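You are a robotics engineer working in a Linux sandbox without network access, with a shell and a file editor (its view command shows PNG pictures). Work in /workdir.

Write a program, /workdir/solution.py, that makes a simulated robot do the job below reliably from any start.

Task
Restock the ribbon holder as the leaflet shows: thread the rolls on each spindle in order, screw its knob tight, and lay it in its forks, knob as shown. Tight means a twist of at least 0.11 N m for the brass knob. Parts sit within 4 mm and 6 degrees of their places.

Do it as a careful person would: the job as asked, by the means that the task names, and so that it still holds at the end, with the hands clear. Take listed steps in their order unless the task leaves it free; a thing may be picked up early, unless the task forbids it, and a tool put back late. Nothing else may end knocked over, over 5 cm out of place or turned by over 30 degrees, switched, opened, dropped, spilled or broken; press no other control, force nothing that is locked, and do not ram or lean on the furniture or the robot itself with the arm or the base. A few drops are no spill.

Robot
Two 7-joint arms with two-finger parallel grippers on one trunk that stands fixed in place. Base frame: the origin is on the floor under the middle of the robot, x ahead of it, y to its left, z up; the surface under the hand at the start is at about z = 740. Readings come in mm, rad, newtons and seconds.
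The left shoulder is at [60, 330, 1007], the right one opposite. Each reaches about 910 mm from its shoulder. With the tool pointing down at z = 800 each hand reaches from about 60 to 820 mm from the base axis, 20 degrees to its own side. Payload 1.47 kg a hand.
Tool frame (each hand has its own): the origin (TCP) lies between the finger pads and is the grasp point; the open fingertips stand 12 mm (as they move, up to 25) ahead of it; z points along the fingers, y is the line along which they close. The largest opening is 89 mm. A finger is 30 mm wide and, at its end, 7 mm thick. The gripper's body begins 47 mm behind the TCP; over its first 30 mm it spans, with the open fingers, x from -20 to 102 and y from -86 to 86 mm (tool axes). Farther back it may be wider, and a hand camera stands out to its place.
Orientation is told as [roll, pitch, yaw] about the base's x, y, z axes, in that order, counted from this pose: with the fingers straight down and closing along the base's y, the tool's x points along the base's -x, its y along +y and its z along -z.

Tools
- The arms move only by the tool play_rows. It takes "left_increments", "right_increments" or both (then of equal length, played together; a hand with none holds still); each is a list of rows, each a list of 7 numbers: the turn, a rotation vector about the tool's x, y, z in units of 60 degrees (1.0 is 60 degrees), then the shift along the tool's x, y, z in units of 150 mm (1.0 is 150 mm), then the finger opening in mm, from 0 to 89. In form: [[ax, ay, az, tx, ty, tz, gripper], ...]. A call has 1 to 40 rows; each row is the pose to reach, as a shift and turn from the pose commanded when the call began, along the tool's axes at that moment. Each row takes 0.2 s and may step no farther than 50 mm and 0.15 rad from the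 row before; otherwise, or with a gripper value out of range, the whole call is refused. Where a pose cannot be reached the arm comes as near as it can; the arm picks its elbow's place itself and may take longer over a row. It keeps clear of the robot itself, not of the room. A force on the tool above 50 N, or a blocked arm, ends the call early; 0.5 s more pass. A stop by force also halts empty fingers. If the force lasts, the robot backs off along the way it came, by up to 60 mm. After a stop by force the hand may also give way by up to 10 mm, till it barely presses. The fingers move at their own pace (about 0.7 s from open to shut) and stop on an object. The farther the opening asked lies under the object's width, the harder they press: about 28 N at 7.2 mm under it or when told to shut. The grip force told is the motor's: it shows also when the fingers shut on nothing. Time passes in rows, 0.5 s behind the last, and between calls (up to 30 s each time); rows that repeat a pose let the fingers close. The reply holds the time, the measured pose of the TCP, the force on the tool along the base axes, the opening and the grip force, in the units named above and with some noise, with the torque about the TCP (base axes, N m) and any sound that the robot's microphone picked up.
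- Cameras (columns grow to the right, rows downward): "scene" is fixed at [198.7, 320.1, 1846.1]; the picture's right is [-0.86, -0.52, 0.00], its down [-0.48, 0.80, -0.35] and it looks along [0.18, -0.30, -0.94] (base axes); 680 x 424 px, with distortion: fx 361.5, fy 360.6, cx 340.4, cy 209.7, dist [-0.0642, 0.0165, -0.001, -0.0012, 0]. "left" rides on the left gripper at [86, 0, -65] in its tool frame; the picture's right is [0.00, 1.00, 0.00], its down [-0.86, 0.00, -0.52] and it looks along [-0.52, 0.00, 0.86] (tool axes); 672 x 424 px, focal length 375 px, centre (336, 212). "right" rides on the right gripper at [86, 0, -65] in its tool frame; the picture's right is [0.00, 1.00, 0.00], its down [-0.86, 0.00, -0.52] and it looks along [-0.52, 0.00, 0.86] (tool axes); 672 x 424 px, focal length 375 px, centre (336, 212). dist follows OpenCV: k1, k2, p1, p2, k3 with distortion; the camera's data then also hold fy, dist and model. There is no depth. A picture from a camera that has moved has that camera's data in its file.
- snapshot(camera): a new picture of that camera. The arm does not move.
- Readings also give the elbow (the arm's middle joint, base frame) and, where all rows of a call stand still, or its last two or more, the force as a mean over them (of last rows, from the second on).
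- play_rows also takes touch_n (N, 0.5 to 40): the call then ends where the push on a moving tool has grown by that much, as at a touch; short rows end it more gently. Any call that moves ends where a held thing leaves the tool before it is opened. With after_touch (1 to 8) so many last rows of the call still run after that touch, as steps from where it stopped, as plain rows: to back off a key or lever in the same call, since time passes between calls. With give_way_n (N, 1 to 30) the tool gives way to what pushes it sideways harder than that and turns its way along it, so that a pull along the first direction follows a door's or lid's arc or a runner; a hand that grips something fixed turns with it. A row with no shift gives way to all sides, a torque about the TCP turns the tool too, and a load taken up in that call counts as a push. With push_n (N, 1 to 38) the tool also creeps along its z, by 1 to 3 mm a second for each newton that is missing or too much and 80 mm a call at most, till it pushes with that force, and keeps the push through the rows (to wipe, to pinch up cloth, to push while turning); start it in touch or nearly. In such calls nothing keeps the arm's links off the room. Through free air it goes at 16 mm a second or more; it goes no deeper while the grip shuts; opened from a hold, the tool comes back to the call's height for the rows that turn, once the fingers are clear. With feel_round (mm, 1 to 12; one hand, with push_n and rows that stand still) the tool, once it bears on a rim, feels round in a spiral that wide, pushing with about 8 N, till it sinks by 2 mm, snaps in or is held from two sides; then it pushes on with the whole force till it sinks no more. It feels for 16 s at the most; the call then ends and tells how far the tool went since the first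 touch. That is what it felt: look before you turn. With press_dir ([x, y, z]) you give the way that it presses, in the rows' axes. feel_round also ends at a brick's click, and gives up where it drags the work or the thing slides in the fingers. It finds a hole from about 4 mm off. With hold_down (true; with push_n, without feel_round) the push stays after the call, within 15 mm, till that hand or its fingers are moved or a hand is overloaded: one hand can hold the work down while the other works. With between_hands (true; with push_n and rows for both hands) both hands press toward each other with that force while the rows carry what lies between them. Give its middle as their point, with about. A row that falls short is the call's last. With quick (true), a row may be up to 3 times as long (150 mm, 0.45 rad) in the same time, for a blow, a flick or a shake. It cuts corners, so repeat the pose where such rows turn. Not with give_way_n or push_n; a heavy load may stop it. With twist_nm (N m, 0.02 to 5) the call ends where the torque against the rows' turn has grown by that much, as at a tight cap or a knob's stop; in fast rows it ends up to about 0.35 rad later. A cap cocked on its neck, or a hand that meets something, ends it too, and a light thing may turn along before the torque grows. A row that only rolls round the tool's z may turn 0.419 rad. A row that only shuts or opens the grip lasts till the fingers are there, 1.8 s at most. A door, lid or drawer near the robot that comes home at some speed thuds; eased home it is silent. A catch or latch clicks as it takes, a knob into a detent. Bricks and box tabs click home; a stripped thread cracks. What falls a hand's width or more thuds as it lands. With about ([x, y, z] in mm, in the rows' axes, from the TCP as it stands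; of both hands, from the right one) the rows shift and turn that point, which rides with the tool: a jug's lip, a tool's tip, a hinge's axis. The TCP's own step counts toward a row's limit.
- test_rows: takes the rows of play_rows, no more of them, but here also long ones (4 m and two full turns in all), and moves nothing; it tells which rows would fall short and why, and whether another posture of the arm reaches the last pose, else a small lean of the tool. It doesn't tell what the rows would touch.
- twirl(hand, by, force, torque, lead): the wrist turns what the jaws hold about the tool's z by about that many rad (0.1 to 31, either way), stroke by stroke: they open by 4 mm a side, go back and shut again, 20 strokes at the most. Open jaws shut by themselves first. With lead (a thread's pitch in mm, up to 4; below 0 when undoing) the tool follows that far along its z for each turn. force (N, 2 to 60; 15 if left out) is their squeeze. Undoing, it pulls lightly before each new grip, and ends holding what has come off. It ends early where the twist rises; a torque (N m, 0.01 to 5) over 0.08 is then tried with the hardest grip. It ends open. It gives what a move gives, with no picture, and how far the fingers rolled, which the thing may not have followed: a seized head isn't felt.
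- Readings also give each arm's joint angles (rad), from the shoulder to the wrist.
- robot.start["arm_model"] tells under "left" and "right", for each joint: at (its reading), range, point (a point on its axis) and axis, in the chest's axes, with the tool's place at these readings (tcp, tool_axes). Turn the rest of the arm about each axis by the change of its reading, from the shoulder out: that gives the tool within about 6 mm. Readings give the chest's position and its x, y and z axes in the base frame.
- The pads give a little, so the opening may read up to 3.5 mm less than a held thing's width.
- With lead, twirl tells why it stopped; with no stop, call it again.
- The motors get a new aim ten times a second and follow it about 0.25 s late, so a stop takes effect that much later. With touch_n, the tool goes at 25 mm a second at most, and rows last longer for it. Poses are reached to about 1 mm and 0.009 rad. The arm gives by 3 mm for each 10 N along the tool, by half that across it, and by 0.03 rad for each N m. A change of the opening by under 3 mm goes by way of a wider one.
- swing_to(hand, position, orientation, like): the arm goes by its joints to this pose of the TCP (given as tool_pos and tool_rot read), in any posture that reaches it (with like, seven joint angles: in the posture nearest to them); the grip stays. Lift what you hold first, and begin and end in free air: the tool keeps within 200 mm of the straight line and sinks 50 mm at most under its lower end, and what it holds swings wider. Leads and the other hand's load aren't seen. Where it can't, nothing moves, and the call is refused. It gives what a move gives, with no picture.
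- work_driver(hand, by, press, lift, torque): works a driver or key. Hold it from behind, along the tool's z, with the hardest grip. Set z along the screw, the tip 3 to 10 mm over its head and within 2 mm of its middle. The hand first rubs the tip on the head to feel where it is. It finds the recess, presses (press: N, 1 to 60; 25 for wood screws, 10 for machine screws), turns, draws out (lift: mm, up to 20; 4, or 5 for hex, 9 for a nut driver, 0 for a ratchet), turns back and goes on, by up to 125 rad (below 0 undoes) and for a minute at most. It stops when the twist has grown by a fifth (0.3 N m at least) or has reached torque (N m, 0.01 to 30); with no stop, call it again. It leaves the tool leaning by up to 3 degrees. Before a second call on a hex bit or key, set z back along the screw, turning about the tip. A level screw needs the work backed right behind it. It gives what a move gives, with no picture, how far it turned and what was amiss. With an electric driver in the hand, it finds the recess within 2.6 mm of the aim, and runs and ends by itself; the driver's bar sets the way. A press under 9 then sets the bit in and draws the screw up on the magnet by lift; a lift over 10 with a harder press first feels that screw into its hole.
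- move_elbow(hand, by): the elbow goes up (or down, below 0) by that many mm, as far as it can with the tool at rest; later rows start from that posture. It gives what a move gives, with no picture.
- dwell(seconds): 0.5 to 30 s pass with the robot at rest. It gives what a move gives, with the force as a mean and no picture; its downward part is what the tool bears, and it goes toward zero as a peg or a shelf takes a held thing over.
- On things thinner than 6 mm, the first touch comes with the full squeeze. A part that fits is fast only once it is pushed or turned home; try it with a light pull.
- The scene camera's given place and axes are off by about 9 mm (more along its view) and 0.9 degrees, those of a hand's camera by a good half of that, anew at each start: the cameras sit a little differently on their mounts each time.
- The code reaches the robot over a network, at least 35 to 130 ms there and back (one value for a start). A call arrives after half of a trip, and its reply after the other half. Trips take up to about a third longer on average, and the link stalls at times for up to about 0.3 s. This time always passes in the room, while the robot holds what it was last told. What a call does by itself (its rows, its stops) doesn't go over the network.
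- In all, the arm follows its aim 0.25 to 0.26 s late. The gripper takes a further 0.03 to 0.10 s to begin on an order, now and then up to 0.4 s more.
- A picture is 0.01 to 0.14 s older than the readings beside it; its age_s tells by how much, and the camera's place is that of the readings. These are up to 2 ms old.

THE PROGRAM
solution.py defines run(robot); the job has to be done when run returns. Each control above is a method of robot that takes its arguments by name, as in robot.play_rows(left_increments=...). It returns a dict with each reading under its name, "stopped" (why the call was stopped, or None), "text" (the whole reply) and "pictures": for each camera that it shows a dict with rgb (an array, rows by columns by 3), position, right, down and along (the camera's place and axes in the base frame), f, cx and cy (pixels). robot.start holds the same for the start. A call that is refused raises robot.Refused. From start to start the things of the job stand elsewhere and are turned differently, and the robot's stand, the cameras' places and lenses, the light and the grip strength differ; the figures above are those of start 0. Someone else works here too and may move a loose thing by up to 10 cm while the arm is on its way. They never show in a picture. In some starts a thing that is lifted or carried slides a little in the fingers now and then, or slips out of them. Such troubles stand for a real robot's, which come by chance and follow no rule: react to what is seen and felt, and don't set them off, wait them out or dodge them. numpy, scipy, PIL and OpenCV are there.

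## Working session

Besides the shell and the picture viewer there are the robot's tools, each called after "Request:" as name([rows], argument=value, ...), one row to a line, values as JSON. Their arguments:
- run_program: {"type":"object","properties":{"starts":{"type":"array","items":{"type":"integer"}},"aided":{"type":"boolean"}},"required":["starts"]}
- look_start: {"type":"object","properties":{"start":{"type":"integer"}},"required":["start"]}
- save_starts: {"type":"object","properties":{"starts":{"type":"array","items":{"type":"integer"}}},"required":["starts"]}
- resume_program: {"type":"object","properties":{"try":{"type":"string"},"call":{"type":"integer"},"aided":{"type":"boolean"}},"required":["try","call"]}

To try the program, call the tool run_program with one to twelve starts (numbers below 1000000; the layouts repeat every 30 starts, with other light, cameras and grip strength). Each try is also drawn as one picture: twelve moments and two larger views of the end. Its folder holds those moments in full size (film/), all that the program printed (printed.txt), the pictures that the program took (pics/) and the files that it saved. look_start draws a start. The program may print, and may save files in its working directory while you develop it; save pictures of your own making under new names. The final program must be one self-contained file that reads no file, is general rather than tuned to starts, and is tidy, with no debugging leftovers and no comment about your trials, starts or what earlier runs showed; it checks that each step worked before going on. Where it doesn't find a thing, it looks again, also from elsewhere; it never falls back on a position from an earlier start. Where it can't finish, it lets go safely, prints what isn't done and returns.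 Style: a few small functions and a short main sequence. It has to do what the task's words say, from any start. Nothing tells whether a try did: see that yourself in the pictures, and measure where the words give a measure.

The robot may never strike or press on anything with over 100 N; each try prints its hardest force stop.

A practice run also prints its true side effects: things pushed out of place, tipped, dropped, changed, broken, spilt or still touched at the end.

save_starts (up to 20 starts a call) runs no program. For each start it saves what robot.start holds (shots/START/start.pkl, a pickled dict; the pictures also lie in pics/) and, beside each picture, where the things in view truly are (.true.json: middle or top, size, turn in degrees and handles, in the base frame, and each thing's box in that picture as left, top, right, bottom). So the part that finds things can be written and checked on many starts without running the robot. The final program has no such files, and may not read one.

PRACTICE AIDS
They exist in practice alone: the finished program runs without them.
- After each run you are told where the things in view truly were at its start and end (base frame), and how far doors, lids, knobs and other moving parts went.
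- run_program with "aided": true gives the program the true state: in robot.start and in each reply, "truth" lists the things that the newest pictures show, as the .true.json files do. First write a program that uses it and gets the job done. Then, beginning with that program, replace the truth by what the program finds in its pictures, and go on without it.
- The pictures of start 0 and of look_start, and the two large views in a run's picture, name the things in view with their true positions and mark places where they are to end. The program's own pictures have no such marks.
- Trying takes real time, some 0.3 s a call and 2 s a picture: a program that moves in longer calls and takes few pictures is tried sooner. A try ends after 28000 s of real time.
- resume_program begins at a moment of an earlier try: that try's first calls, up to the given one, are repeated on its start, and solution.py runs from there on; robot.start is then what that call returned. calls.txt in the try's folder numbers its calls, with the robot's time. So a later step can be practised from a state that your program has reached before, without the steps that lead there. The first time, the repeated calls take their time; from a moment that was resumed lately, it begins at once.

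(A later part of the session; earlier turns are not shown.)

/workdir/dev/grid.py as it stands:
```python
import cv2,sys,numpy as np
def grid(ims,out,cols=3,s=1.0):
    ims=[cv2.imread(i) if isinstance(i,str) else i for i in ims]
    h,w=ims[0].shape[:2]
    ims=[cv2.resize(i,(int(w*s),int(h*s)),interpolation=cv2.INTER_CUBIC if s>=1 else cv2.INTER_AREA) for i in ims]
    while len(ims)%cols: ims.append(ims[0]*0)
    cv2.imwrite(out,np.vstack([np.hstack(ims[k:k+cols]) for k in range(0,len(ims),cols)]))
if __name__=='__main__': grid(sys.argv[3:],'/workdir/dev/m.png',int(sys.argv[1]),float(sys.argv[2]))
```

```bash
cd /workdir && cat src/c_parts.py src/d_bench.py
```

```text
# ---------------------------------------------------------------- the parts

TABLE = 740.0
# The leaflet's rolls from the hex head on; colours are shares of a roll's white core.
NARROW = {"red": (0.75, 0.19, 0.24), "orange": (0.92, 0.50, 0.20), "yellow": (0.94, 0.89, 0.21),
          "green": (0.22, 0.61, 0.33), "blue": (0.21, 0.38, 0.84), "purple": (0.46, 0.27, 0.73),
          "white": (0.95, 0.98, 1.00)}
WIDE = {"pink": (0.95, 0.60, 0.79), "teal": (0.16, 0.63, 0.67), "black": (0.19, 0.20, 0.22),
        "gold": (0.74, 0.62, 0.32), "brown": (0.40, 0.27, 0.22)}
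RIBBONS = {**NARROW, **WIDE}
COLOURS = {**RIBBONS, "knob": (0.85, 0.68, 0.22), "spindle": (0.5, 0.5, 0.52), "table": (0.82, 0.76, 0.64)}
# Each part as cylinders along its z: radius, from, to.
SHAPES = {**{name: [(26, 0, 19.6)] for name in NARROW}, **{name: [(29, 0, 27.8)] for name in WIDE},
          "knob": [(14, 0, 3), (7.5, 3, 21), (16, 21, 33)],
          "spindle": [(22, 0, 7), (7.5, 7, 25), (14, 25, 28), (7, 28, 173), (4, 173, 183)]}
COLLAR, SHOULDER, TIP = 28, 173, 183
FLAT = (9, 9, 0, 0, 0, 0)


class Part:
    def __init__(self, name, pose=None, shape=None):
        self.name, self.pose, self.lost, self.loose = name, pose, pose is None, True
        self.dropped = False
        self.kind = "roll" if name in RIBBONS else name
        self.shape = shape or SHAPES[name]
        self.height = self.shape[-1][2]
        self.width = 14 if name == "spindle" else 2 * max(radius for radius, _, _ in self.shape)

    @property
    def standing(self):
        return self.pose[2, 2] > 0.95

    @property
    def middle(self):
        return place(self.pose, self.height / 2 * Z)

    def solids(self, pose=None, inset=0):
        """Points on each of its cylinders."""
        pose = self.pose if pose is None else pose
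        return [place(pose, np.vstack([circle(r, z, int(r * 0.7) + 2)
                                       for z in np.linspace(low + inset, high - inset, int((high - low) / 11) + 2)
                                       for r in np.arange(radius - inset, 2.5, -14)]))
                for radius, low, high in self.shape]

    def rests(self):
        """The poses in which it can rest on the table, standing first."""
        lean, z = {"knob": (84, 14), "spindle": (94.5, 20.5)}.get(self.name, (90, self.width / 2))
        lying = frame([0 if self.name == "spindle" else -self.height / 2, 0, z], turn(Y, lean))
        return [frame(), lying] + [frame(self.height * Z, turn(Y, 180))] * (self.name == "knob")


def height(name):
    return SHAPES[name][-1][2]


def hex_edges():
    flats = [turn(Z, angle) for angle in range(30, 390, 60)]
    return np.array([[*axes @ [20, y, 7], *axes @ X, 0] for axes in flats for y in np.linspace(-9, 9, 8)])


def outline(name):
    """The edges by which a part is located, and the feature that falls across them."""
    if name == "knob":
        return np.r_[round_edge(15.5, 32.5, facing=-1), round_edge(14, 0, facing=1)], brassiness
    if name == "spindle":
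        return hex_edges(), darkness
    second = round_edge(26, height(name), facing=-1) if name == "white" else round_edge(12.5, height(name))
    return np.r_[round_edge(7.5, height(name), inward=True), second], lightness


def ribbon_colour(view, top):
    """Which roll has its upper face here, if any."""
    core, ribbon = np.median(np.nan_to_num(view.sample(place(top, [circle(10, 0), circle(19, 0)]))), 1)
    misses = {name: norm(ribbon / (core + 1e-6) - colour) for name, colour in RIBBONS.items()}
    name = min(misses, key=misses.get)
    return name if misses[name] < 0.3 else None


def find_rolls(view, middle, half):
    """The rolls that lie flat on the table in one picture: their poses by colour."""
    grid = top_view(middle, half, TABLE + 24)
    light = lightness(view.sample(grid))
    ring = band_mean(light, 8.5, 11.5)
    spread = np.sqrt(np.maximum(band_mean(light ** 2, 8.5, 11.5) - ring ** 2, 0))
    rolls = {}
    for point in peaks(ring - spread - band_mean(light, 0, 5), grid, 0.25):
        name = ribbon_colour(view, frame(point))
        if name and name not in rolls:
            top = height(name) * Z
            guess = frame(view.hit(point, TABLE + top[2]) - top)
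            pose, share = trace([view], guess, *outline(name), (9, 9, 9, 0, 0, 0), (2, 1.5, 1))
            if share > 0.75:
                rolls[name] = frame(view.hit(place(pose, top), TABLE + top[2]) - top)
    return rolls


def calibrate(arm, views, middle, half):
    """Finds how the camera sits on its mount from the rolls that its pictures show; returns their poses."""
    seen = [(view, name, place(pose, height(name) * Z)) for view in views
            for name, pose in find_rolls(view, middle, half).items()]
    names = sorted({name for _, name, _ in seen})
    if len(seen) - len(names) < 4:
        raise Mishap("too few rolls are in view")
    tops = np.array([np.median([top for _, n, top in seen if n == name], 0) for name in names])
    seen = [(view, names.index(name), view.project(top)) for view, name, top in seen]

    def misses(x):
        arm.mount = x[:6] * [4, 4, 4, 0.01, 0.01, 0.01]
        poses, points = {view: view.pose for view in views}, tops + x[6:].reshape(-1, 2) @ [X, Y]
        return np.r_[np.ravel([view.project(points[k], poses[view]) - pixel for view, k, pixel in seen]), 0.15 * x[:6]]

    x = np.zeros(6 + 2 * len(names))
    for loss, scale in ("soft_l1", 1.0), ("cauchy", 0.25):
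        x = least_squares(misses, x, loss=loss, f_scale=scale).x
    misses(x)
    return {name: frame([*(top[:2] + d), TABLE]) for name, top, d in zip(names, tops, x[6:].reshape(-1, 2))}


def likeness(view, name, known):
    """A map of how much each pixel looks like this part rather than the table; known solids count for little."""
    wanted = tint(200 * np.array(COLOURS[name])) - tint(200 * np.array(COLOURS["table"]))
    like = 2 * (tint(view.image) - view.arm.table_tint) @ wanted / (wanted @ wanted) - 0.4
    shade = view.image[..., 0] / np.nanpercentile(table_colours(view)[:, 0], 75)
    if name == "knob":
        like = np.maximum(like, (shade - 1.15) / 0.15)
    if name == "spindle":
        like = np.maximum(like * (shade < 1), (0.55 - shade) / 0.15)
    return np.clip(like, 0, np.where(view.covered(known), 0.4, 1)).astype(np.float32)


def support(maps, points):
    """For each row of points, how far the maps agree that they lie inside the part."""
    samples = np.concatenate([view.sample(points, image) for view, image in maps], 1)
    return np.nansum(samples, 1) / np.maximum(np.isfinite(samples).sum(1), min(len(maps), 1.5) * 0.9 * points.shape[1])


def fit_rest(maps, points, seed, yaws):
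    """The place and yaw near a seed at which the points have the most support."""
    moves = filled([-1] * 3, [1] * 3, 2)
    tries = np.array([[*seed[:2], yaw] for yaw in yaws])
    for size in 8, 6, 4, 2, 1:
        tries = np.unique((tries[:, None] + size * moves * [1, 1, 0.5 * (len(yaws) > 1)]).reshape(-1, 3), axis=0)
        axes = Rot.from_euler("z", tries[:, 2:], degrees=True).as_matrix()
        scores = support(maps, points @ axes.transpose(0, 2, 1) + (tries * [1, 1, 0] + TABLE * Z)[:, None])
        tries = tries[np.argsort(-scores)[:6]]
    return scores.max(), frame([*tries[0, :2], TABLE], turn(Z, tries[0, 2]))


def find_part(views, part, known, spots):
    """Where a part rests, in any attitude, near one of the spots on the table; None if nowhere."""
    maps = [(view, likeness(view, part.name, known)) for view in views]
    core = np.r_[circle(8, 5, 6), circle(3, 12, 3)]
    coarse = np.concatenate([support(maps, chunk[:, None] + core) for chunk in np.array_split(spots, 4)])
    fits, favour = [], (0, 0.1) if part.name == "spindle" else (0.02 if part.dropped else 0.2, 0, 0)
    for seed in peaks(coarse, spots, 0.45, 25, 5):
        for k, rest in enumerate(part.rests()):
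            solids = part.solids(rest, 1.2)
            points = np.vstack(solids[:3] if k == 0 else solids)
            half_turn = 90 if part.kind == "roll" else 180
            score, pose = fit_rest(maps, points, seed, range(-half_turn, half_turn, 8) if k == 1 else [0])
            if score > 0.68:
                fits.append((score + favour[k], pose @ rest))
    return max(fits, key=lambda fit: fit[0], default=(0, None))[1]


def find_tip(views, foot, half):
    """Where the pictures best agree on a spindle's bright stud above this foot, and how clearly."""
    grid = top_view(foot[:2], (half + 16, half + 16), foot[2] + TIP - 8, 1.0)
    maps = [lightness(view.sample(grid)) for view in views]
    contrast = np.clip([band_mean(m, 0, 4, 1.0) - band_mean(m, 10, 15, 1.0) for m in maps], -0.4, 0.4)
    count = np.isfinite(contrast).sum(0)
    score = np.nansum(contrast, 0) / np.maximum(count, 2) * (norm((grid - foot)[..., :2], axis=-1) <= half)
    return grid[np.unravel_index(score.argmax(), score.shape)], score.max()


# ---------------------------------------------------------------- the bench
# Its frame lies on the table under the middle of the socket block, with x toward the holder.

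BLOCK, PLATE = [(-32, -95, 0), (32, 95, 16)], [(75, -114, 0), (224, 114, 8)]
SOCKET_Y, SOCKET_FLOOR = 55, 4
FRONT_FORKS, BACK_FORKS = (110, 0, 56.5), (190, 0, 96.5)
FORK_Y = 84
FIXTURES = np.array([BLOCK, PLATE, [(-9, -113, 0), (9, 113, 5)], [(141, -137, 0), (159, 137, 5)]]
                    + [[(x - 17, y - 3, 0), (x + 17, y + 3, z + 17)]
                       for x, _, z in (FRONT_FORKS, BACK_FORKS) for y in (-FORK_Y, FORK_Y)], float)
FRONT_EDGE, BACK_STRIP, HALF_WIDTH = -160, 385, 590
OFF_TABLE = np.array([[(FRONT_EDGE - 120, y, 0), (FRONT_EDGE, y + 200, 0)] for y in range(-700, 700, 200)], float)
LEAFLET = filled((0, -215, 0), (0, 215, 280), 16) @ turn(Y, 12).T


def plate_edges(low, high):
    """A plate's outline but for its screw tabs: upper edges where the side faces away, lower ones elsewhere."""
    middle, half, rows = np.add(low, high) * [0.5, 0.5, 0], np.subtract(high, low) / 2, []
    for across, along in (X, Y), (Y, X):
        for offset in np.arange(3 - half @ along, half @ along - 2, 6):
            if across is X or abs(offset) > 18:
                rows += [[*middle + sign * across * half + offset * along + z * Z, *sign * across, facing]
                         for sign in (-1, 1) for z, facing in ((high[2], -1), (0, 1))]
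    return np.array(rows)


def match(image, grid, boxes):
    """The score and frame at which boxes, turned by up to 30 degrees, best stand out in a top view."""
    fits = []
    for yaw in range(-30, 31, 3):
        points = (top_view((0, 0), (280, 280), 0, 4) @ turn(Z, yaw))[:, :, None, :2]
        out = np.maximum(boxes[:, 0, :2] - points, points - boxes[:, 1, :2]).max(-1).min(-1)
        inside, around = out < 0, abs(out - 14) < 10
        score = cv2.filter2D(image, -1, inside / inside.sum() - around / around.sum(), borderType=cv2.BORDER_REPLICATE)
        fits.append((score.max(), frame(grid[np.unravel_index(score.argmax(), score.shape)], turn(Z, yaw))))
    return max(fits, key=lambda fit: fit[0])


def spot_bench(view):
    """The bench's rough frame, from the dark pattern that block and holder make."""
    grid = top_view((600, 50), (400, 500), TABLE, 4)
    dark = darkness(view.sample(grid + 10 * Z))
    score, pose = match(np.nan_to_num(dark - np.nanmedian(dark)), grid, FIXTURES[:2])
    if score < 0.25:
        raise Mishap("the holder isn't in view")
    return pose


def fit_bench(views, rough):
    edges = np.r_[plate_edges(*BLOCK), plate_edges(*PLATE)]
    pose, share = trace(views, rough, edges, darkness, (9, 9, 0, 0, 0, 0.1), (14, 6, 2, 1))
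    if share < 0.5:
        raise Mishap("the holder's outline isn't clear")
    return pose


def table_colours(view):
    return view.sample(place(view.arm.bench, top_view((50, 0), (200, 560), 0, 10))).reshape(-1, 3)


def find_leaflet(views, bench):
    """The frame of the leaflet's lower edge, from the patch of table that no picture shows."""
    local = top_view((360, 0), (200, 400), 0, 4)
    offs = np.array([norm(tint(view.sample(place(bench, local))) - view.arm.table_tint, axis=-1) for view in views])
    hidden = np.nan_to_num(np.clip(np.fmin.reduce(offs) / 0.05 - 1.2, 0, 1), nan=0.5)
    hidden[(local[..., 0] < PLATE[1][0] + 4) & (abs(local[..., 1]) < PLATE[1][1] + 4)] = 0.3
    return bench @ match(hidden, local, np.array([[(0, -210), (70, 210)]]))[1]
```

```bash
cd /workdir && cat src/e_cell.py src/f_plan.py
```

```text
# ---------------------------------------------------------------- what is where

TRUNK = np.vstack([circle(60, z, 24) for z in range(740, 1000, 20)] + [filled((50, -200, 950), (50, 200, 1060), 25)])
# Viewpoints for the left arm, mirrored for the right: the bench's x and y, distance and heading.
SURVEY = [(60, 290, 500, 60), (20, 170, 320, 85), (80, 110, 330, 0), (20, 170, 320, -85), (60, 230, 500, -70)]
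SWEEP = [(x, y, 380, heading) for x, heading in ((-70, 20), (200, -20)) for y in (60, 260, 460)]


class Cell:
    """The arms, the parts, and what else stands on the table."""

    def __init__(self, robot):
        self.arms = [Arm(robot, "left"), Arm(robot, "right")]
        self.parts = [Part(name) for name in [*RIBBONS, "knob", "knob", "spindle", "spindle"]]
        self.bench = self.leaflet = self.spots = None
        self.fixed, self.backdrop = TRUNK, []

    def furnish(self, bench, leaflet):
        self.bench, self.leaflet = bench, leaflet
        back = filled((BACK_STRIP, -HALF_WIDTH, 0), (BACK_STRIP, HALF_WIDTH, 150), 25)
        self.fixed = np.vstack([TRUNK, place(leaflet, LEAFLET), place(bench, back)]
                               + [place(bench, filled(*box)) for box in FIXTURES])
        self.backdrop = [*place(bench, corners(np.r_[FIXTURES, OFF_TABLE])), place(leaflet, LEAFLET),
                         place(leaflet, filled((0, -215, 0), (160, 215, 0), 99))]
        spots = place(bench, filled((FRONT_EDGE, -HALF_WIDTH, 0), (BACK_STRIP, HALF_WIDTH, 0), 5)[::2])
        ahead, aside, _ = place(inv(leaflet), spots).T
        self.spots = spots[(ahead < 0) | (abs(aside) > 215)]

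    def solids(self, *but):
        held = [arm.load for arm in self.arms]
        return [solid for part in self.parts if not (part.lost or part in but or part in held) for solid in part.solids()]

    def obstacles(self, *but):
        return np.vstack([self.fixed, *self.solids(*but)])

    def loose(self, name):
        return [part for part in self.parts if part.name == name and part.loose]


def viewpoint(arm, target, distance, heading):
    """A pose whose camera looks down at the target, leaning only as far as the arm's reach needs."""
    side = unit(np.cross(target - arm.shoulder, Z))
    for lean in range(0, 60, 4):
        axes = turn(side, lean) @ tool(heading, 31)
        pose = frame(target - axes @ (CAMERA + distance * ALONG), axes)
        back = -axes @ ALONG
        pose = shifted(pose, back * max(0, CLEAR_Z - pose[2, 3]) / back[2])
        if arm.stretch(pose) < 600:
            break
    return arm.within_reach(pose)


def look_at(cell, arm, target, distance, heading):
    travel(cell, arm, viewpoint(arm, target, distance, heading))
    return arm.look()


def tour(cell, arm, bench, stops):
    return [look_at(cell, arm, place(bench, [x, arm.sign * y, 20]), distance, arm.sign * heading)
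            for x, y, distance, heading in stops]


def survey(cell, attempt):
    """Calibrates each camera, and finds the bench, the leaflet and the parts."""
    arm = cell.arms[attempt % 2]
    rough = spot_bench(look_at(cell, arm, np.array([600, 100 * arm.sign, TABLE + 10]), 560, 0))
    views = []
    for arm in cell.arms[::-1] if arm.side == "right" else cell.arms:
        own = tour(cell, arm, rough, SURVEY + SWEEP * (attempt > 0))
        note_rolls(cell, calibrate(arm, own, place(rough, [80, 0, 0])[:2], (270, 540)))
        arm.bench = fit_bench(own, rough)
        arm.table_tint = np.nanmedian(tint(np.vstack([table_colours(view) for view in own])), 0)
        views += own
    cell.furnish(cell.arms[0].bench, find_leaflet(views, cell.arms[0].bench))
    for part in cell.parts:
        if part.lost:
            locate(cell, part, views, cell.spots)


def note_rolls(cell, poses):
    for part in cell.parts:
        if part.loose and part.name in poses:
            part.pose, part.lost, part.dropped = poses[part.name], False, False


def locate(cell, part, views, spots):
    """Finds a part near these spots of the table in new pictures, or marks it lost."""
    part.lost = True
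    if part.kind == "roll":
        low, high = spots.min(0)[:2], spots.max(0)[:2]
        for view in views:
            note_rolls(cell, find_rolls(view, (low + high) / 2, (high - low) / 2 + 15))
    if part.lost and (part.kind != "roll" or part.dropped):
        pose = find_part(views, part, cell.backdrop + cell.solids(), spots)
        if pose is not None:
            part.pose, part.lost = pose, False
    return not part.lost


def near(cell, part, radius):
    return cell.spots[norm((cell.spots - part.middle)[:, :2], axis=1) < radius]


def seek(cell, part):
    """Looks for a lost part round its last place, then all over the table."""
    if part.pose is not None:
        target = near(cell, part, 300)[norm(near(cell, part, 300) - part.middle, axis=1).argmin()]
        arm = min(cell.arms, key=lambda arm: norm(arm.shoulder - target))
        views = [look_at(cell, arm, target + [x, y, 0], 380, 0) for x, y in ((-70, 0), (40, 90), (40, -90))]
        if locate(cell, part, views, near(cell, part, 250)):
            return
    part.dropped = True
    if not locate(cell, part, sum((tour(cell, arm, cell.bench, SWEEP) for arm in cell.arms), []), cell.spots):
        raise Unfinished(f"the {part.name} is nowhere to be seen")


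# ---------------------------------------------------------------- planning

CLEAR_Z = 985  # at this height the fingers pass over a standing spindle
# For each kind of part: the height on it of the fingers' lowest corner, how far the fingertips reach
# past its axis, and the tilts of the hand, best first, with which it can be put in place.
GRIPS = {"roll": (3, 12, (35, 45, 25, 55, 70, 85)), "knob": (18, 8, (0,)), "spindle": (120, 6, (0, 12)),
         "assembly": (83, 16, (80, 90, 72))}
ANY_TILT = (35, 0, 50, 20, 65, 80)


def grip_pose(part, tilt):
    """The tool's pose in the frame of the part that it holds."""
    low, past, _ = GRIPS[part.kind]
    axes, sine = tool(0, tilt), np.sin(np.radians(tilt))
    return frame([past * sine, 0, low + 15 * sine] - axes[:, 2] * finger_reach(part.width), axes)


def opening_for(part):
    return max(part.width + 16, 44)


def clearance(pose, boxes, obstacles):
    local = (obstacles - pose[:3, 3]) @ pose[:3, :3]
    local = local[np.all((local > boxes.min((0, 1)) - 30) & (local < boxes.max((0, 1)) + 30), 1), None]
    outside = np.maximum(np.maximum(boxes[:, 0] - local, local - boxes[:, 1]), 0)
    return norm(outside, axis=-1).min(initial=30)


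def cost(arm, pose, lift, boxes, obstacles):
    """How awkward it is to bring the hand down from this lift to a pose; infinite if it can't be done."""
    stretches = [arm.stretch(shifted(pose, z * Z)) for z in (0, lift)]
    roll = abs(arm.polar(pose)[5])
    if max(stretches) > MOST_STRETCH or min(stretches) < 260 or roll > 150:
        return np.inf
    room = clearance(pose, boxes, obstacles)
    if room < 2 or place(pose, corners(boxes))[..., 2].min() < TABLE + 1:
        return np.inf
    swing = norm(difference(arm.pose, pose)[3:])
    return ((max(max(stretches) - 560, 0) / 35) ** 2 + (max(360 - min(stretches), 0) / 50) ** 2
            + (12 / room) ** 2 + (roll / 100) ** 4 + 0.1 * swing)


def best_spin(arm, part, pose, grip, lift, obstacles, step=10):
    """The cost and tool pose of the best way round to hold a part that has this pose."""
    boxes = gripper_boxes(opening_for(part))
    options = [spun(pose, spin) @ grip for spin in range(0, 360, step)]
    return min(((cost(arm, option, lift, boxes, obstacles), option) for option in options), key=lambda pair: pair[0])


def plan_grasp(cell, part, start, goal, tilts):
    """The arm, grip and tool pose with which a part is best taken from a pose to a goal, or None."""
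    here, there, plans = cell.obstacles(part), cell.obstacles(part, *goal.beside), []
    for arm in cell.arms:
        for rank, tilt in enumerate(tilts):
            grip = grip_pose(part, tilt)
            put = best_spin(arm, part, cell.bench @ goal.pose, grip, goal.lift, there)[0]
            pick, pose = best_spin(arm, part, start, grip, 25, here) if put < np.inf else (np.inf, None)
            if pick < np.inf:
                plans.append((pick + put + 0.6 * rank + 1.2 * arm.parked, arm, grip, pose))
    return min(plans, key=lambda plan: plan[0])[1:] if plans else None


class Goal:
    """A part's pose in the bench frame, the lift from which it is lowered there, and the parts that it joins."""

    def __init__(self, pose, lift=25, beside=()):
        self.pose, self.lift, self.beside = pose, lift, beside


def free_places(cell, part, toward):
    """Goals on bare table, the nearest to a point first."""
    spots = filled((FRONT_EDGE + 55, -400, 0), (200, 400, 0), 50)[::2]
    obstacles = place(inv(cell.bench), cell.obstacles(part))[:, :2]
    free = [spot for spot in spots if norm(obstacles - spot[:2], axis=1).min() > 50]
    return [Goal(frame(spot)) for spot in sorted(free, key=lambda spot: norm(place(cell.bench, spot) - toward))]


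def plan_fetch(cell, part, goal):
    """A grasp that leads to the goal, or else one that leads to a better place on the table, with that place."""
    tilts = GRIPS[part.kind][2]
    direct = plan_grasp(cell, part, part.pose, goal, tilts)
    if direct:
        return *direct, None
    for stopover in free_places(cell, part, [400, cell.bench[1, 3] / 2, TABLE])[:20]:
        if plan_grasp(cell, part, cell.bench @ stopover.pose, goal, tilts):
            first = plan_grasp(cell, part, part.pose, stopover, ANY_TILT)
            if first:
                return *first, stopover
    raise Unfinished(f"no hand can get at the {part.name}")


def travel(cell, arm, goal):
    """Takes the hand up, over everything and down to a pose, once the other arm is out of the way."""
    for other in cell.arms:
        if other is not arm and not other.parked:
            fly(cell, other, frame([230, other.sign * 640, 1100], tool(other.sign * 50, 0)))
            other.parked = True
    arm.parked = False
    fly(cell, arm, goal)


def fly(cell, arm, goal):
    boxes, obstacles = gripper_boxes(max(arm.gap, 0 if arm.load else arm.opening)), cell.obstacles()
    if arm.load:
        boxes = np.r_[boxes, [(solid.min(0), solid.max(0)) for solid in arm.load.solids(arm.in_hand)]]
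    routes = []
    for z in max(arm.pose[2, 3], goal[2, 3]) + np.arange(0, 270, 25):
        up, over = arm.within_reach(raised(arm.pose, z)), arm.within_reach(raised(goal, z))
        across = [arm.within_reach(pose) for pose in arm.arc(up, over, 36)]
        routes.append((min(clearance(pose, boxes, obstacles) for pose in across), up, across))
        if routes[-1][0] > 24:
            break
    _, up, across = max(routes, key=lambda route: route[0])
    poses = [arm.pose]
    for pose in [up, *across, goal, goal]:
        poses += line(poses[-1], pose)
    if not arm.play(poses[1:]):
        raise Mishap(f"the {arm.side} arm was stopped on its way")
    if norm(difference(arm.pose, goal) * [1, 1, 1, 100, 100, 100]) > 12:
        raise Mishap(f"the {arm.side} arm fell short")
```

```bash
cd /workdir && cat src/g_hand.py src/h_job.py; cat dev/wrap.py dev/lib.py
```

```text
# ---------------------------------------------------------------- picking up and putting down

def confirm(cell, arm, part, pose):
    """Looks at a part from over its grasp; tells whether it is still where it was."""
    before, arm.opening, views = part.middle, opening_for(part), []
    for aside in (0,) if part.kind == "roll" and part.standing else (-45, 45):
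        travel(cell, arm, arm.within_reach(shifted(raised(pose, CLEAR_Z), aside * pose[:3, 1] * [1, 1, 0])))
        views.append(arm.look())
    if not locate(cell, part, views, near(cell, part, 130)):
        return False
    if part.name == "spindle" and part.standing:
        part.pose = fit_hex(views, part.pose)
        tip, score = find_tip(views, part.pose[:3, 3], 22)
        if score > 0.2 and norm((tip - part.pose[:3, 3])[:2]) > 7:
            part.pose = frame(part.pose[:3, 3] + 2 * Z, upright(tip - part.pose[:3, 3]) @ part.pose[:3, :3])
    return norm(part.middle - before) < 15


def fit_hex(views, pose):
    fits = [trace(views, spun(pose, yaw), *outline("spindle"), (9, 9, 0, 0, 0, 0.3), (4, 3, 2, 1.5, 1))
            for yaw in (0, 15, 30, 45)]
    return max(fits, key=lambda fit: fit[1])[0]


def take(cell, arm, part, grip):
    """Grasps a part, feeling its way down, and lifts it a little."""
    price, pose = best_spin(arm, part, part.pose, grip, 25, cell.obstacles(part))
    if price == np.inf:
        raise Mishap(f"there is no room round the {part.name}")
    part.lost = True
    travel(cell, arm, arm.within_reach(shifted(pose, (85 if part.name == "spindle" else 40) * Z)))
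    if not arm.move(pose, 10, touch_n=5):
        raise Mishap(f"the fingers met something over the {part.name}")
    if part.name == "knob" and part.standing:
        centre, share = trace([arm.look()], pose @ inv(grip), *outline("knob"), FLAT)
        pose = centre @ grip if share > 0.4 else pose
    arm.settle(pose, tolerance=0.6 if part.name == "knob" else 1.5)
    arm.grip(0)
    if not -5 < arm.gap - part.width < 2:
        raise Mishap(f"the fingers did not close on the {part.name}")
    held = pose @ inv(grip) if part.name != "spindle" else part.pose
    arm.load, arm.in_hand = part, inv(arm.pose) @ held
    arm.move(shifted(arm.pose, 25 * Z), 12)
    if part.name == "spindle" and part.standing:
        arm.in_hand = inv(arm.pose) @ fit_hex([arm.look()], arm.pose @ arm.in_hand)


def aim(cell, arm, goal, step=10):
    """The tool pose that best brings the held part to a goal."""
    price, pose = best_spin(arm, arm.load, arm.bench @ goal.pose, inv(arm.in_hand), goal.lift,
                            cell.obstacles(*goal.beside), step)
    if price == np.inf:
        raise Mishap(f"the {arm.load.name} can't be put in place as it is held")
    return pose


def release(arm, rise):
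    part, arm.load = arm.load, None
    part.pose, part.lost = arm.pose @ arm.in_hand, False
    arm.grip(opening_for(part) - 2)
    arm.move(arm.within_reach(shifted(arm.pose, rise * Z)), 25)


def put_down(cell, arm, goal):
    pose, part = aim(cell, arm, goal), arm.load
    travel(cell, arm, shifted(pose, goal.lift * Z))
    arm.move(shifted(pose, -2 * Z), 3, touch_n=3)
    release(arm, 70)
    part.pose, part.dropped = arm.bench @ goal.pose, False


def fetch(cell, part, goal):
    """Brings a part into a hand, held so that it can be put at the goal; returns that arm."""
    for _ in range(6):
        if part.lost:
            seek(cell, part)
        arm, grip, pose, stopover = plan_fetch(cell, part, goal)
        if confirm(cell, arm, part, pose):
            take(cell, arm, part, grip)
            if not stopover:
                return arm
            put_down(cell, arm, stopover)
    raise Mishap(f"the {part.name} could not be picked up")


def free_hands(cell):
    """Puts down what a hand still holds, and opens empty fingers."""
    for arm in cell.arms:
        for goal in free_places(cell, arm.load, arm.pose[:3, 3]) if arm.load else []:
            if arm.load and best_spin(arm, arm.load, arm.bench @ goal.pose, inv(arm.in_hand), goal.lift,
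                                      cell.obstacles())[0] < np.inf:
                put_down(cell, arm, goal)
        if not arm.load and arm.opening == 0:
            arm.grip(max(arm.gap + 10, 44))


def achieve(cell, step, *arguments):
    """Repeats a step that checks its own work until it has worked."""
    for attempt in range(5):
        try:
            if attempt:
                free_hands(cell)
            return step(cell, *arguments, attempt)
        except Mishap as mishap:
            print(f"{step.__name__}: {mishap}")
    raise Unfinished(f"{step.__name__} failed again and again")


# ---------------------------------------------------------------- the job

class Stack:
    """One spindle's share of the job: its rolls, its socket and its forks, and the parts joined so far."""

    def __init__(self, names, socket_y, forks):
        self.names, self.socket, self.forks, self.parts = list(names), np.array([0, socket_y, SOCKET_FLOOR]), forks, []

    def at(self, z):
        return frame(self.socket + z * Z)

    @property
    def top(self):
        return COLLAR + sum(part.height for part in self.parts if part.kind == "roll")

    def add(self, cell, part, z):
        part.pose, part.lost, part.loose = cell.bench @ self.at(z), False, False
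        self.parts.append(part)


def nearest_arm(cell, point):
    return min(cell.arms, key=lambda arm: norm(arm.shoulder - point) + 60 * arm.parked)


def stands_in(cell, stack):
    """Whether two pictures show a spindle's stud upright over this socket."""
    arm = nearest_arm(cell, place(cell.bench, stack.socket))
    tip = place(arm.bench, stack.socket + TIP * Z)
    views = [look_at(cell, arm, tip + [-30, y, 0], 190, 0) for y in (-50, 50)]
    return min(find_tip([view, view], tip - TIP * Z, 4)[1] for view in views) > 0.15


def set_aside(cell, part, attempt):
    """Moves a part to bare table, well away from the sockets."""
    places = [goal for goal in free_places(cell, part, part.middle) if norm(goal.pose[:2, 3] / [95, 190]) > 1]
    goal = next((goal for goal in places if plan_grasp(cell, part, part.pose, goal, GRIPS[part.kind][2])), None)
    if goal:
        put_down(cell, fetch(cell, part, goal), goal)


def insert_hex(arm, socket):
    """Dips one flat of the hex into the socket, slides it to the wall, rights it and lowers it; tells if it sank."""
    lead = max((socket[:3, :3] @ turn(Z, a) @ X for a in range(30, 390, 60)), key=lambda flat: flat @ arm.pose[:3, 1])
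    rim = socket[:3, 3] + (BLOCK[1][2] - SOCKET_FLOOR) * Z

    def held(ahead, z, lean):
        tilt = turn(np.cross(Z, lead), lean)
        return frame(rim + lead * (20 + ahead) + z * Z - tilt @ lead * 20, tilt @ socket[:3, :3]) @ inv(arm.in_hand)

    arm.move(held(-2.5, 10, 8), 10)
    arm.settle(held(-2.5, 10, 8), arm.in_hand[:3, 3], 0.7)
    arm.move(held(-2.5, -6, 8), 1.5, touch_n=2)
    z = (place(arm.pose @ arm.in_hand, socket[:3, :3].T @ lead * 20) - rim)[2]
    arm.play([held(ahead, z, 8) for ahead in (-1, 0.5, 2)] + [held(2, z, lean) for lean in np.linspace(8, 0, 7)]
             + [held(2, z - 1.5, 0), held(0, z - 2, 0)])
    arm.move(held(0, -15, 0), 2, touch_n=4)
    return (arm.pose @ arm.in_hand - socket)[2, 3] < 3


def seat_spindle(cell, stack, attempt):
    spindle = min(cell.loose("spindle"), key=lambda part: 1e4 if part.pose is None else norm(part.middle - place(cell.bench, stack.socket)))
    goal = Goal(stack.at(0), 35)
    arm = fetch(cell, spindle, goal)
    pose = aim(cell, arm, goal, 60)
    travel(cell, arm, shifted(pose, goal.lift * Z))
    if not insert_hex(arm, pose @ arm.in_hand):
        arm.move(shifted(pose, goal.lift * Z), 10)
        raise Mishap("the hex head did not sink into its socket")
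    release(arm, 95)
    if not stands_in(cell, stack):
        spindle.lost = spindle.dropped = True
        raise Mishap("the spindle does not stand in its socket")
    stack.add(cell, spindle, 0)


def check_hold(arm, slack):
    """Measures in a picture how the part sits in the fingers; returns the picture."""
    view = arm.look()
    pose, share = trace([view], arm.pose @ arm.in_hand, *outline(arm.load.name), slack)
    if share < 0.4:
        raise Mishap(f"the {arm.load.name} has shifted in the fingers")
    arm.in_hand = inv(arm.pose) @ pose
    return view


def slide_on(cell, arm, stack, goal):
    """Lowers the held roll along the spindle as far as the hand has room; tells whether it went on."""
    hover = shifted(aim(cell, arm, goal), goal.lift * Z)
    shaft, boxes = np.vstack(stack.parts[0].solids()), gripper_boxes(opening_for(arm.load))[4:]
    depth = max(d for d in np.linspace(0, goal.lift, 20) if d == 0 or clearance(shifted(hover, -d * Z), boxes, shaft) > 6)
    for offset in [np.zeros(3), *circle(2, 0, 4)]:
        arm.move(shifted(hover, offset))
        arm.settle(shifted(hover, offset), arm.in_hand[:3, 3], 0.8)
        arm.move(shifted(hover, offset - depth * Z), 5, touch_n=4)
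        if place(inv(arm.bench @ stack.at(SHOULDER)) @ arm.pose, arm.in_hand[:3, 3])[2] < -8:
            return True
    arm.move(hover)
    return False


def thread_roll(cell, stack, name, attempt):
    roll, low = cell.loose(name)[0], max(stack.top + 1, TIP - 100)
    goal = Goal(stack.at(low), TIP + 10 - low, stack.parts)
    arm = fetch(cell, roll, goal)
    travel(cell, arm, shifted(aim(cell, arm, goal), goal.lift * Z))
    check_hold(arm, (9, 9, 3, 0, 0, 0))
    if not slide_on(cell, arm, stack, goal):
        raise Mishap(f"the {name} roll does not go on the spindle")
    release(arm, CLEAR_Z - arm.pose[2, 3])
    if ribbon_colour(arm.look(), arm.bench @ stack.at(stack.top + roll.height)) != name:
        roll.lost = roll.dropped = True
        raise Mishap(f"the {name} roll is not on the spindle")
    stack.add(cell, roll, stack.top)


def set_on_stud(arm, pose):
    """Feels for the stud's top with the knob's flange, then lowers the knob's hole on it; tells whether it sank."""
    def touch(offset):
        arm.move(shifted(arm.pose, max(pose[2, 3] + 8 - arm.pose[2, 3], 0) * Z))
        arm.move(shifted(pose, offset + 8 * Z))
        arm.settle(shifted(pose, offset + 8 * Z), arm.in_hand[:3, 3], 0.4)
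        arm.move(shifted(arm.pose, -12 * Z), 1, touch_n=2.5)
        return arm.pose[2, 3]
    top = touch(8 * pose[:3, 1])
    return any(touch(offset) < top - 1.6 for offset in [np.zeros(3), *circle(1.5, 0, 6)])


def screw_knob(cell, stack, attempt):
    knob = min(cell.loose("knob"), key=lambda part: 1e4 if part.pose is None else norm(part.middle - place(cell.bench, stack.socket)))
    goal, last = Goal(stack.at(TIP - 3), 12, stack.parts), stack.parts[-1]
    arm = fetch(cell, knob, goal)
    travel(cell, arm, arm.within_reach(shifted(aim(cell, arm, goal), 55 * Z)))
    view = check_hold(arm, FLAT)
    axis, share = trace([view], arm.bench @ stack.at(stack.top - last.height), *outline(last.name), (2, 2, 0, 0, 0, 0))
    pose = aim(cell, arm, goal)
    pose = shifted(pose, (axis[:3, 3] - place(pose, arm.in_hand[:3, 3])) * [1, 1, 0])
    if not set_on_stud(arm, pose):
        arm.move(shifted(pose, 20 * Z))
        raise Mishap("the knob does not go on the stud")
    start, arm.load = arm.pose[2, 3], None
    for _ in range(5):
        arm.read(arm.robot.twirl(hand=arm.side, by=25, lead=1.25, torque=0.16))
        if arm.stopped:
            break
    tight = "torque asked for" in str(arm.stopped) and start - arm.pose[2, 3] > 4
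    arm.grip(50)
    arm.move(arm.within_reach(shifted(arm.pose, 50 * Z)), 25)
    if not tight:
        knob.lost = knob.dropped = True
        raise Mishap("the knob did not come tight")
    stack.add(cell, knob, SHOULDER)


def lay_spindle(cell, stack, attempt):
    radius = stack.parts[1].width / 2
    shape = SHAPES["spindle"][:3] + [(radius, COLLAR, stack.top)] + [(r, a + SHOULDER, b + SHOULDER) for r, a, b in SHAPES["knob"]]
    whole = Part("assembly", cell.bench @ stack.at(0), shape)
    cell.parts = [part for part in cell.parts if part not in stack.parts] + [whole]
    goal = Goal(frame(np.add(stack.forks, 99.25 * Y), turn(X, 90)), 30)
    plan = plan_grasp(cell, whole, whole.pose, goal, GRIPS["assembly"][2])
    if not plan:
        raise Unfinished("no hand can take the full spindle to its forks")
    arm, grip, _ = plan
    whole.pose, arm.opening = arm.bench @ stack.at(0), opening_for(whole)
    pose = best_spin(arm, whole, whole.pose, grip, 25, cell.obstacles(whole))[1]
    back = pose @ frame(-55 * Z)
    travel(cell, arm, back)
    if not arm.move(pose, 10, touch_n=5):
        raise Mishap("the fingers met something")
    arm.settle(pose, tolerance=1)
    arm.grip(0)
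    arm.load, arm.in_hand = whole, inv(arm.pose) @ shifted(pose @ inv(grip), (stack.top - SHOULDER + 0.5) * Z)
    arm.move(shifted(arm.pose, 30 * Z), 6)
    arm.look()
    pose = aim(cell, arm, goal, 5)
    travel(cell, arm, shifted(pose, goal.lift * Z))
    arm.look()
    arm.settle(shifted(pose, goal.lift * Z), tolerance=0.8)
    arm.move(shifted(pose, -3 * Z), 2, touch_n=5)
    arm.look()
    release(arm, 70)
    whole.loose = False
    look_at(cell, arm, place(arm.bench, stack.forks), 260, 0)


def run(robot):
    cell = Cell(robot)
    try:
        achieve(cell, survey)
        side = np.sign(np.mean([cell.loose(n)[0].middle[1] for n in NARROW]) - np.mean([cell.loose(n)[0].middle[1] for n in WIDE]))
        stacks = [Stack(NARROW, side * SOCKET_Y, FRONT_FORKS), Stack(WIDE, -side * SOCKET_Y, BACK_FORKS)]
        for stack in stacks:
            missing = [part for part in cell.loose("spindle") if part.lost]
            if missing and stands_in(cell, stack):
                stack.add(cell, missing[0], 0)
        for knob in cell.loose("knob"):
            if not knob.lost and any(norm(knob.pose[:3, 3] - place(cell.bench, stack.socket)) < 90 for stack in stacks):
                achieve(cell, set_aside, knob)
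        for stack in stacks:
            if not stack.parts:
                achieve(cell, seat_spindle, stack)
        for stack in stacks:
            for name in stack.names:
                achieve(cell, thread_roll, stack, name)
            achieve(cell, screw_knob, stack)
            achieve(cell, lay_spindle, stack)
    except Unfinished as reason:
        print("Not done:", reason)


# ======== dev wrapper
import pickle, time, traceback, sys as _sys
class _Rec:
    def __init__(s, robot):
        s.r, s.start, s.n = robot, robot.start, 0
        s.f, s.log, s.t = open('rec.pkl', 'wb'), open('log.txt', 'w'), robot.start['t']
        s.save('start', {}, robot.start)
    def save(s, name, kw, rep):
        rep = dict(rep)
        if rep.get('pictures'): rep['pictures'] = {c: {**p, 'rgb': cv2.imencode('.png', p['rgb'])[1]} for c, p in rep['pictures'].items()}
        pickle.dump((name, kw, rep), s.f); s.f.flush()
    def say(s, *a): print(*a, file=s.log, flush=True)
    def __getattr__(s, name):
        def call(**kw):
            s.n += 1
            who = '<'.join(f.name for f in traceback.extract_stack()[::-1] if f.name not in ('call', 'play', 'wrapped', 'achieve', '<genexpr>', '<listcomp>'))
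            who = who.split('<_run')[0].split('<run')[0]
            rep = getattr(s.r, name)(**kw); s.save(name, kw, rep); s.t = rep.get('t', s.t)
            h = kw.get('hand') or ('left' if 'left_increments' in kw else 'right' if 'right_increments' in kw else None)
            if h: s.say(s.n, f"t{rep['t']:.0f}", h[0], who, len(kw.get(h + '_increments', [])), rep[h + '_tool_pos'], 'F', rep[h + '_force'], 'gap', rep[h + '_finger_gap'], 'q', np.round(rep[h + '_joint angles'], 1).tolist(), (rep['stopped'] or '')[:150], *[l[:200] for l in rep['text'].split('\n') if l and not l.startswith(('t:', 'left_', 'right_', 'chest', 'left joints', 'right joints', 'stopped'))])
            else: s.say(s.n, name, who)
            return rep
        return call
_run = run
def _spy(rec, name, show):
    f = globals()[name]
    def wrapped(*a, **k):
        out = f(*a, **k); msg = show(out, *a)
        if msg: rec.say('   ', name, msg)
        return out
    globals()[name] = wrapped
def _spies(rec):
    np.set_printoptions(suppress=True, precision=1, linewidth=200)
    _spy(rec, 'trace', lambda o, v, p, ol, f, sl, *a: None if _sys._getframe(2).f_code.co_name == 'find_rolls' else f"{(difference(p, o[0]) * [1, 1, 1, 57.3, 57.3, 57.3])} {o[1]:.2f} at {o[0][:3, 3]}")
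    _spy(rec, 'find_tip', lambda o, v, foot, h: f"{(o[0] - foot)[:2]} {o[1]:.2f}")
    _spy(rec, 'locate', lambda o, c, p, *a: f"{p.name} {o} {None if p.pose is None else (p.middle, p.pose[:3, 2])}")
    _spy(rec, 'plan_fetch', lambda o, c, p, g: f"{p.name} {o[0].side} tilt {np.degrees(np.arccos(-o[1][2, 2])):.0f} polar {o[0].polar(o[2])} stretch {o[0].stretch(o[2]):.0f} stopover {o[3] and o[3].pose[:2, 3]}")
def run(robot):
    rec = _Rec(robot); _spies(rec)
    plain = print
    globals()['print'] = lambda *a, **k: plain(*a, **k) if k else (plain(f'[{rec.n} t{rec.t:.0f}]', *a), rec.say('!!!', *a))
    try: _run(rec)
    except Exception: rec.say(traceback.format_exc()); plain(traceback.format_exc()[-500:])
    plain('end', rec.n, rec.t)
import pickle,sys,glob,types,json,os,numpy as np,cv2,warnings
warnings.filterwarnings('ignore')
np.set_printoptions(suppress=True,linewidth=220,precision=1)
sys.path.insert(0,'/workdir/dev')
def source(): return ''.join(open(f).read() for f in sorted(glob.glob('/workdir/src/*.py')))
open('/tmp/all_src.py','w').write(source()); exec(compile(source(),'/tmp/all_src.py','exec'),globals())
from grid import grid as montage
def views_of(run):
    S=pickle.load(open(f'/workdir/runs/{run}/shots.pkl','rb')); arms={s:types.SimpleNamespace(side=s,mount=np.zeros(6)) for s in('left','right')}; V=[]
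    for s in S:
        a=arms[s['cam']]; a.pose=s['pose']; a.gap=s['gap']; V.append(View(s['pic'],a)); V[-1].truth=s.get('truth')
    return V,arms
RUNS=sorted(os.path.basename(f) for f in glob.glob('/workdir/runs/016_*'))
NAMES='red orange yellow green blue purple white pink teal black gold brown'.split()
def ordered(start):
    "all things in their true order (merge of partial lists)"
    L=[json.load(open(f'/workdir/shots/{start%30}/pics/000_{c}.true.json'))['things'] for c in ('scene','left','right')]
    for f in glob.glob(f'/workdir/runs/01[56]_start*/shots.pkl'):
        if int(f.split('start')[1].split('/')[0])%30==start%30:
            for s in pickle.load(open(f,'rb')):
                T=s['truth']
                if isinstance(T,dict): T=sum([v['things'] if isinstance(v,dict) else v for v in T.values() if isinstance(v,(list,dict))],[])
                L.append(T)
    return max(L,key=len)
def calibrated(run):
    V,arms=views_of(run)
    for s,m in pickle.load(open('/workdir/dev/cal.pkl','rb'))[run].items(): arms[s].mount=m
    return V,arms
def crop(v,c,mm=35,size=220,pts=(),img=None):
    uv=v.project(np.array(c,float)); r=mm*v.f/np.linalg.norm(v.pose[:3,3]-c); k=size/2/r
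    if not(0<uv[0]<672 and 0<uv[1]<424): return None
    M=np.array([[k,0,size/2-k*uv[0]],[0,k,size/2-k*uv[1]]])
    im=cv2.warpAffine(np.nan_to_num(v.image[:,:,::-1] if img is None else img,nan=128).clip(0,255).astype(np.uint8),M,(size,size),flags=cv2.INTER_CUBIC)
    if im.ndim==2: im=cv2.cvtColor(im,cv2.COLOR_GRAY2BGR)
    for P,col in pts:
        for q in v.project(P): cv2.circle(im,tuple(int(round(x)) for x in M@[*q,1]),1,col,-1)
    return im
def records(run):
    out=[]; f=open(glob.glob(f'/workdir/runs/{run}*/rec.pkl')[0],'rb')
    while True:
        try: name,kw,rep=pickle.load(f)
        except Exception: return out
        out.append((name,kw,rep))
def decoded(rep):
    rep=dict(rep)
    if rep.get('pictures'): rep['pictures']={c:{**p,'rgb':cv2.imdecode(p['rgb'],1)} for c,p in rep['pictures'].items()}
    return rep
class Rec:
    "views of a recorded run, calibrated by its own survey"
    def __init__(s,run):
        s.R=records(run); s.dir=os.path.dirname(glob.glob(f'/workdir/runs/{run}*/rec.pkl')[0]); s.cell=Cell(types.SimpleNamespace(start=s.R[0][2])); s.arms={a.side:a for a in s.cell.arms}
        s.log=open(s.dir+'/log.txt').read().split('\n'); s.who={int(l.split()[0]):l.split()[2] for l in s.log if ' snapshot ' in l}
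        f=s.dir+'/cal.pkl'
        if not os.path.exists(f):
            V=[s.view(n) for n,w in s.who.items() if 'survey' in w][:11]; B=spot_bench(V[0]); c={}
            for k,a in s.arms.items():
                v=[x for x in V[1:] if x.arm is a]; calibrate(a,v,place(B,[80,0,0])[:2],(270,540)); a.bench=fit_bench(v,B)
                c[k]=(a.mount,a.bench,np.nanmedian(tint(np.vstack([table_colours(x) for x in v])),0))
            pickle.dump(c,open(f,'wb'))
        for k,(m,b,t) in pickle.load(open(f,'rb')).items(): a=s.arms[k]; a.mount,a.bench,a.table_tint=m,b,t
    def view(s,n):
        cam=s.R[n][1]['camera']; a=s.arms[cam]
        a.read(next(r for _,_,r in s.R[n::-1] if cam+'_tool_pos' in r and 'stopped' in r and r.get(cam+'_tool_pos') is not None))
        rep=decoded(s.R[n][2]); v=View(rep['pictures'][cam],a); v.tool=a.pose; v.gap=a.gap; v.n=n; v.raw=rep['pictures'][cam]['rgb']
        T=rep.get('truth') or []
        if isinstance(T,dict): T=sum([x['things'] if isinstance(x,dict) else x for x in T.values() if isinstance(x,(list,dict))],[])
        v.truth=T; return v
    def views(s,pat): 
        import re
        return [s.view(n) for n,w in s.who.items() if re.search(pat,w)]
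def label(im,t): cv2.putText(im,str(t),(3,14),0,.45,(0,0,0),3); cv2.putText(im,str(t),(3,14),0,.45,(0,255,255),1); return im
```

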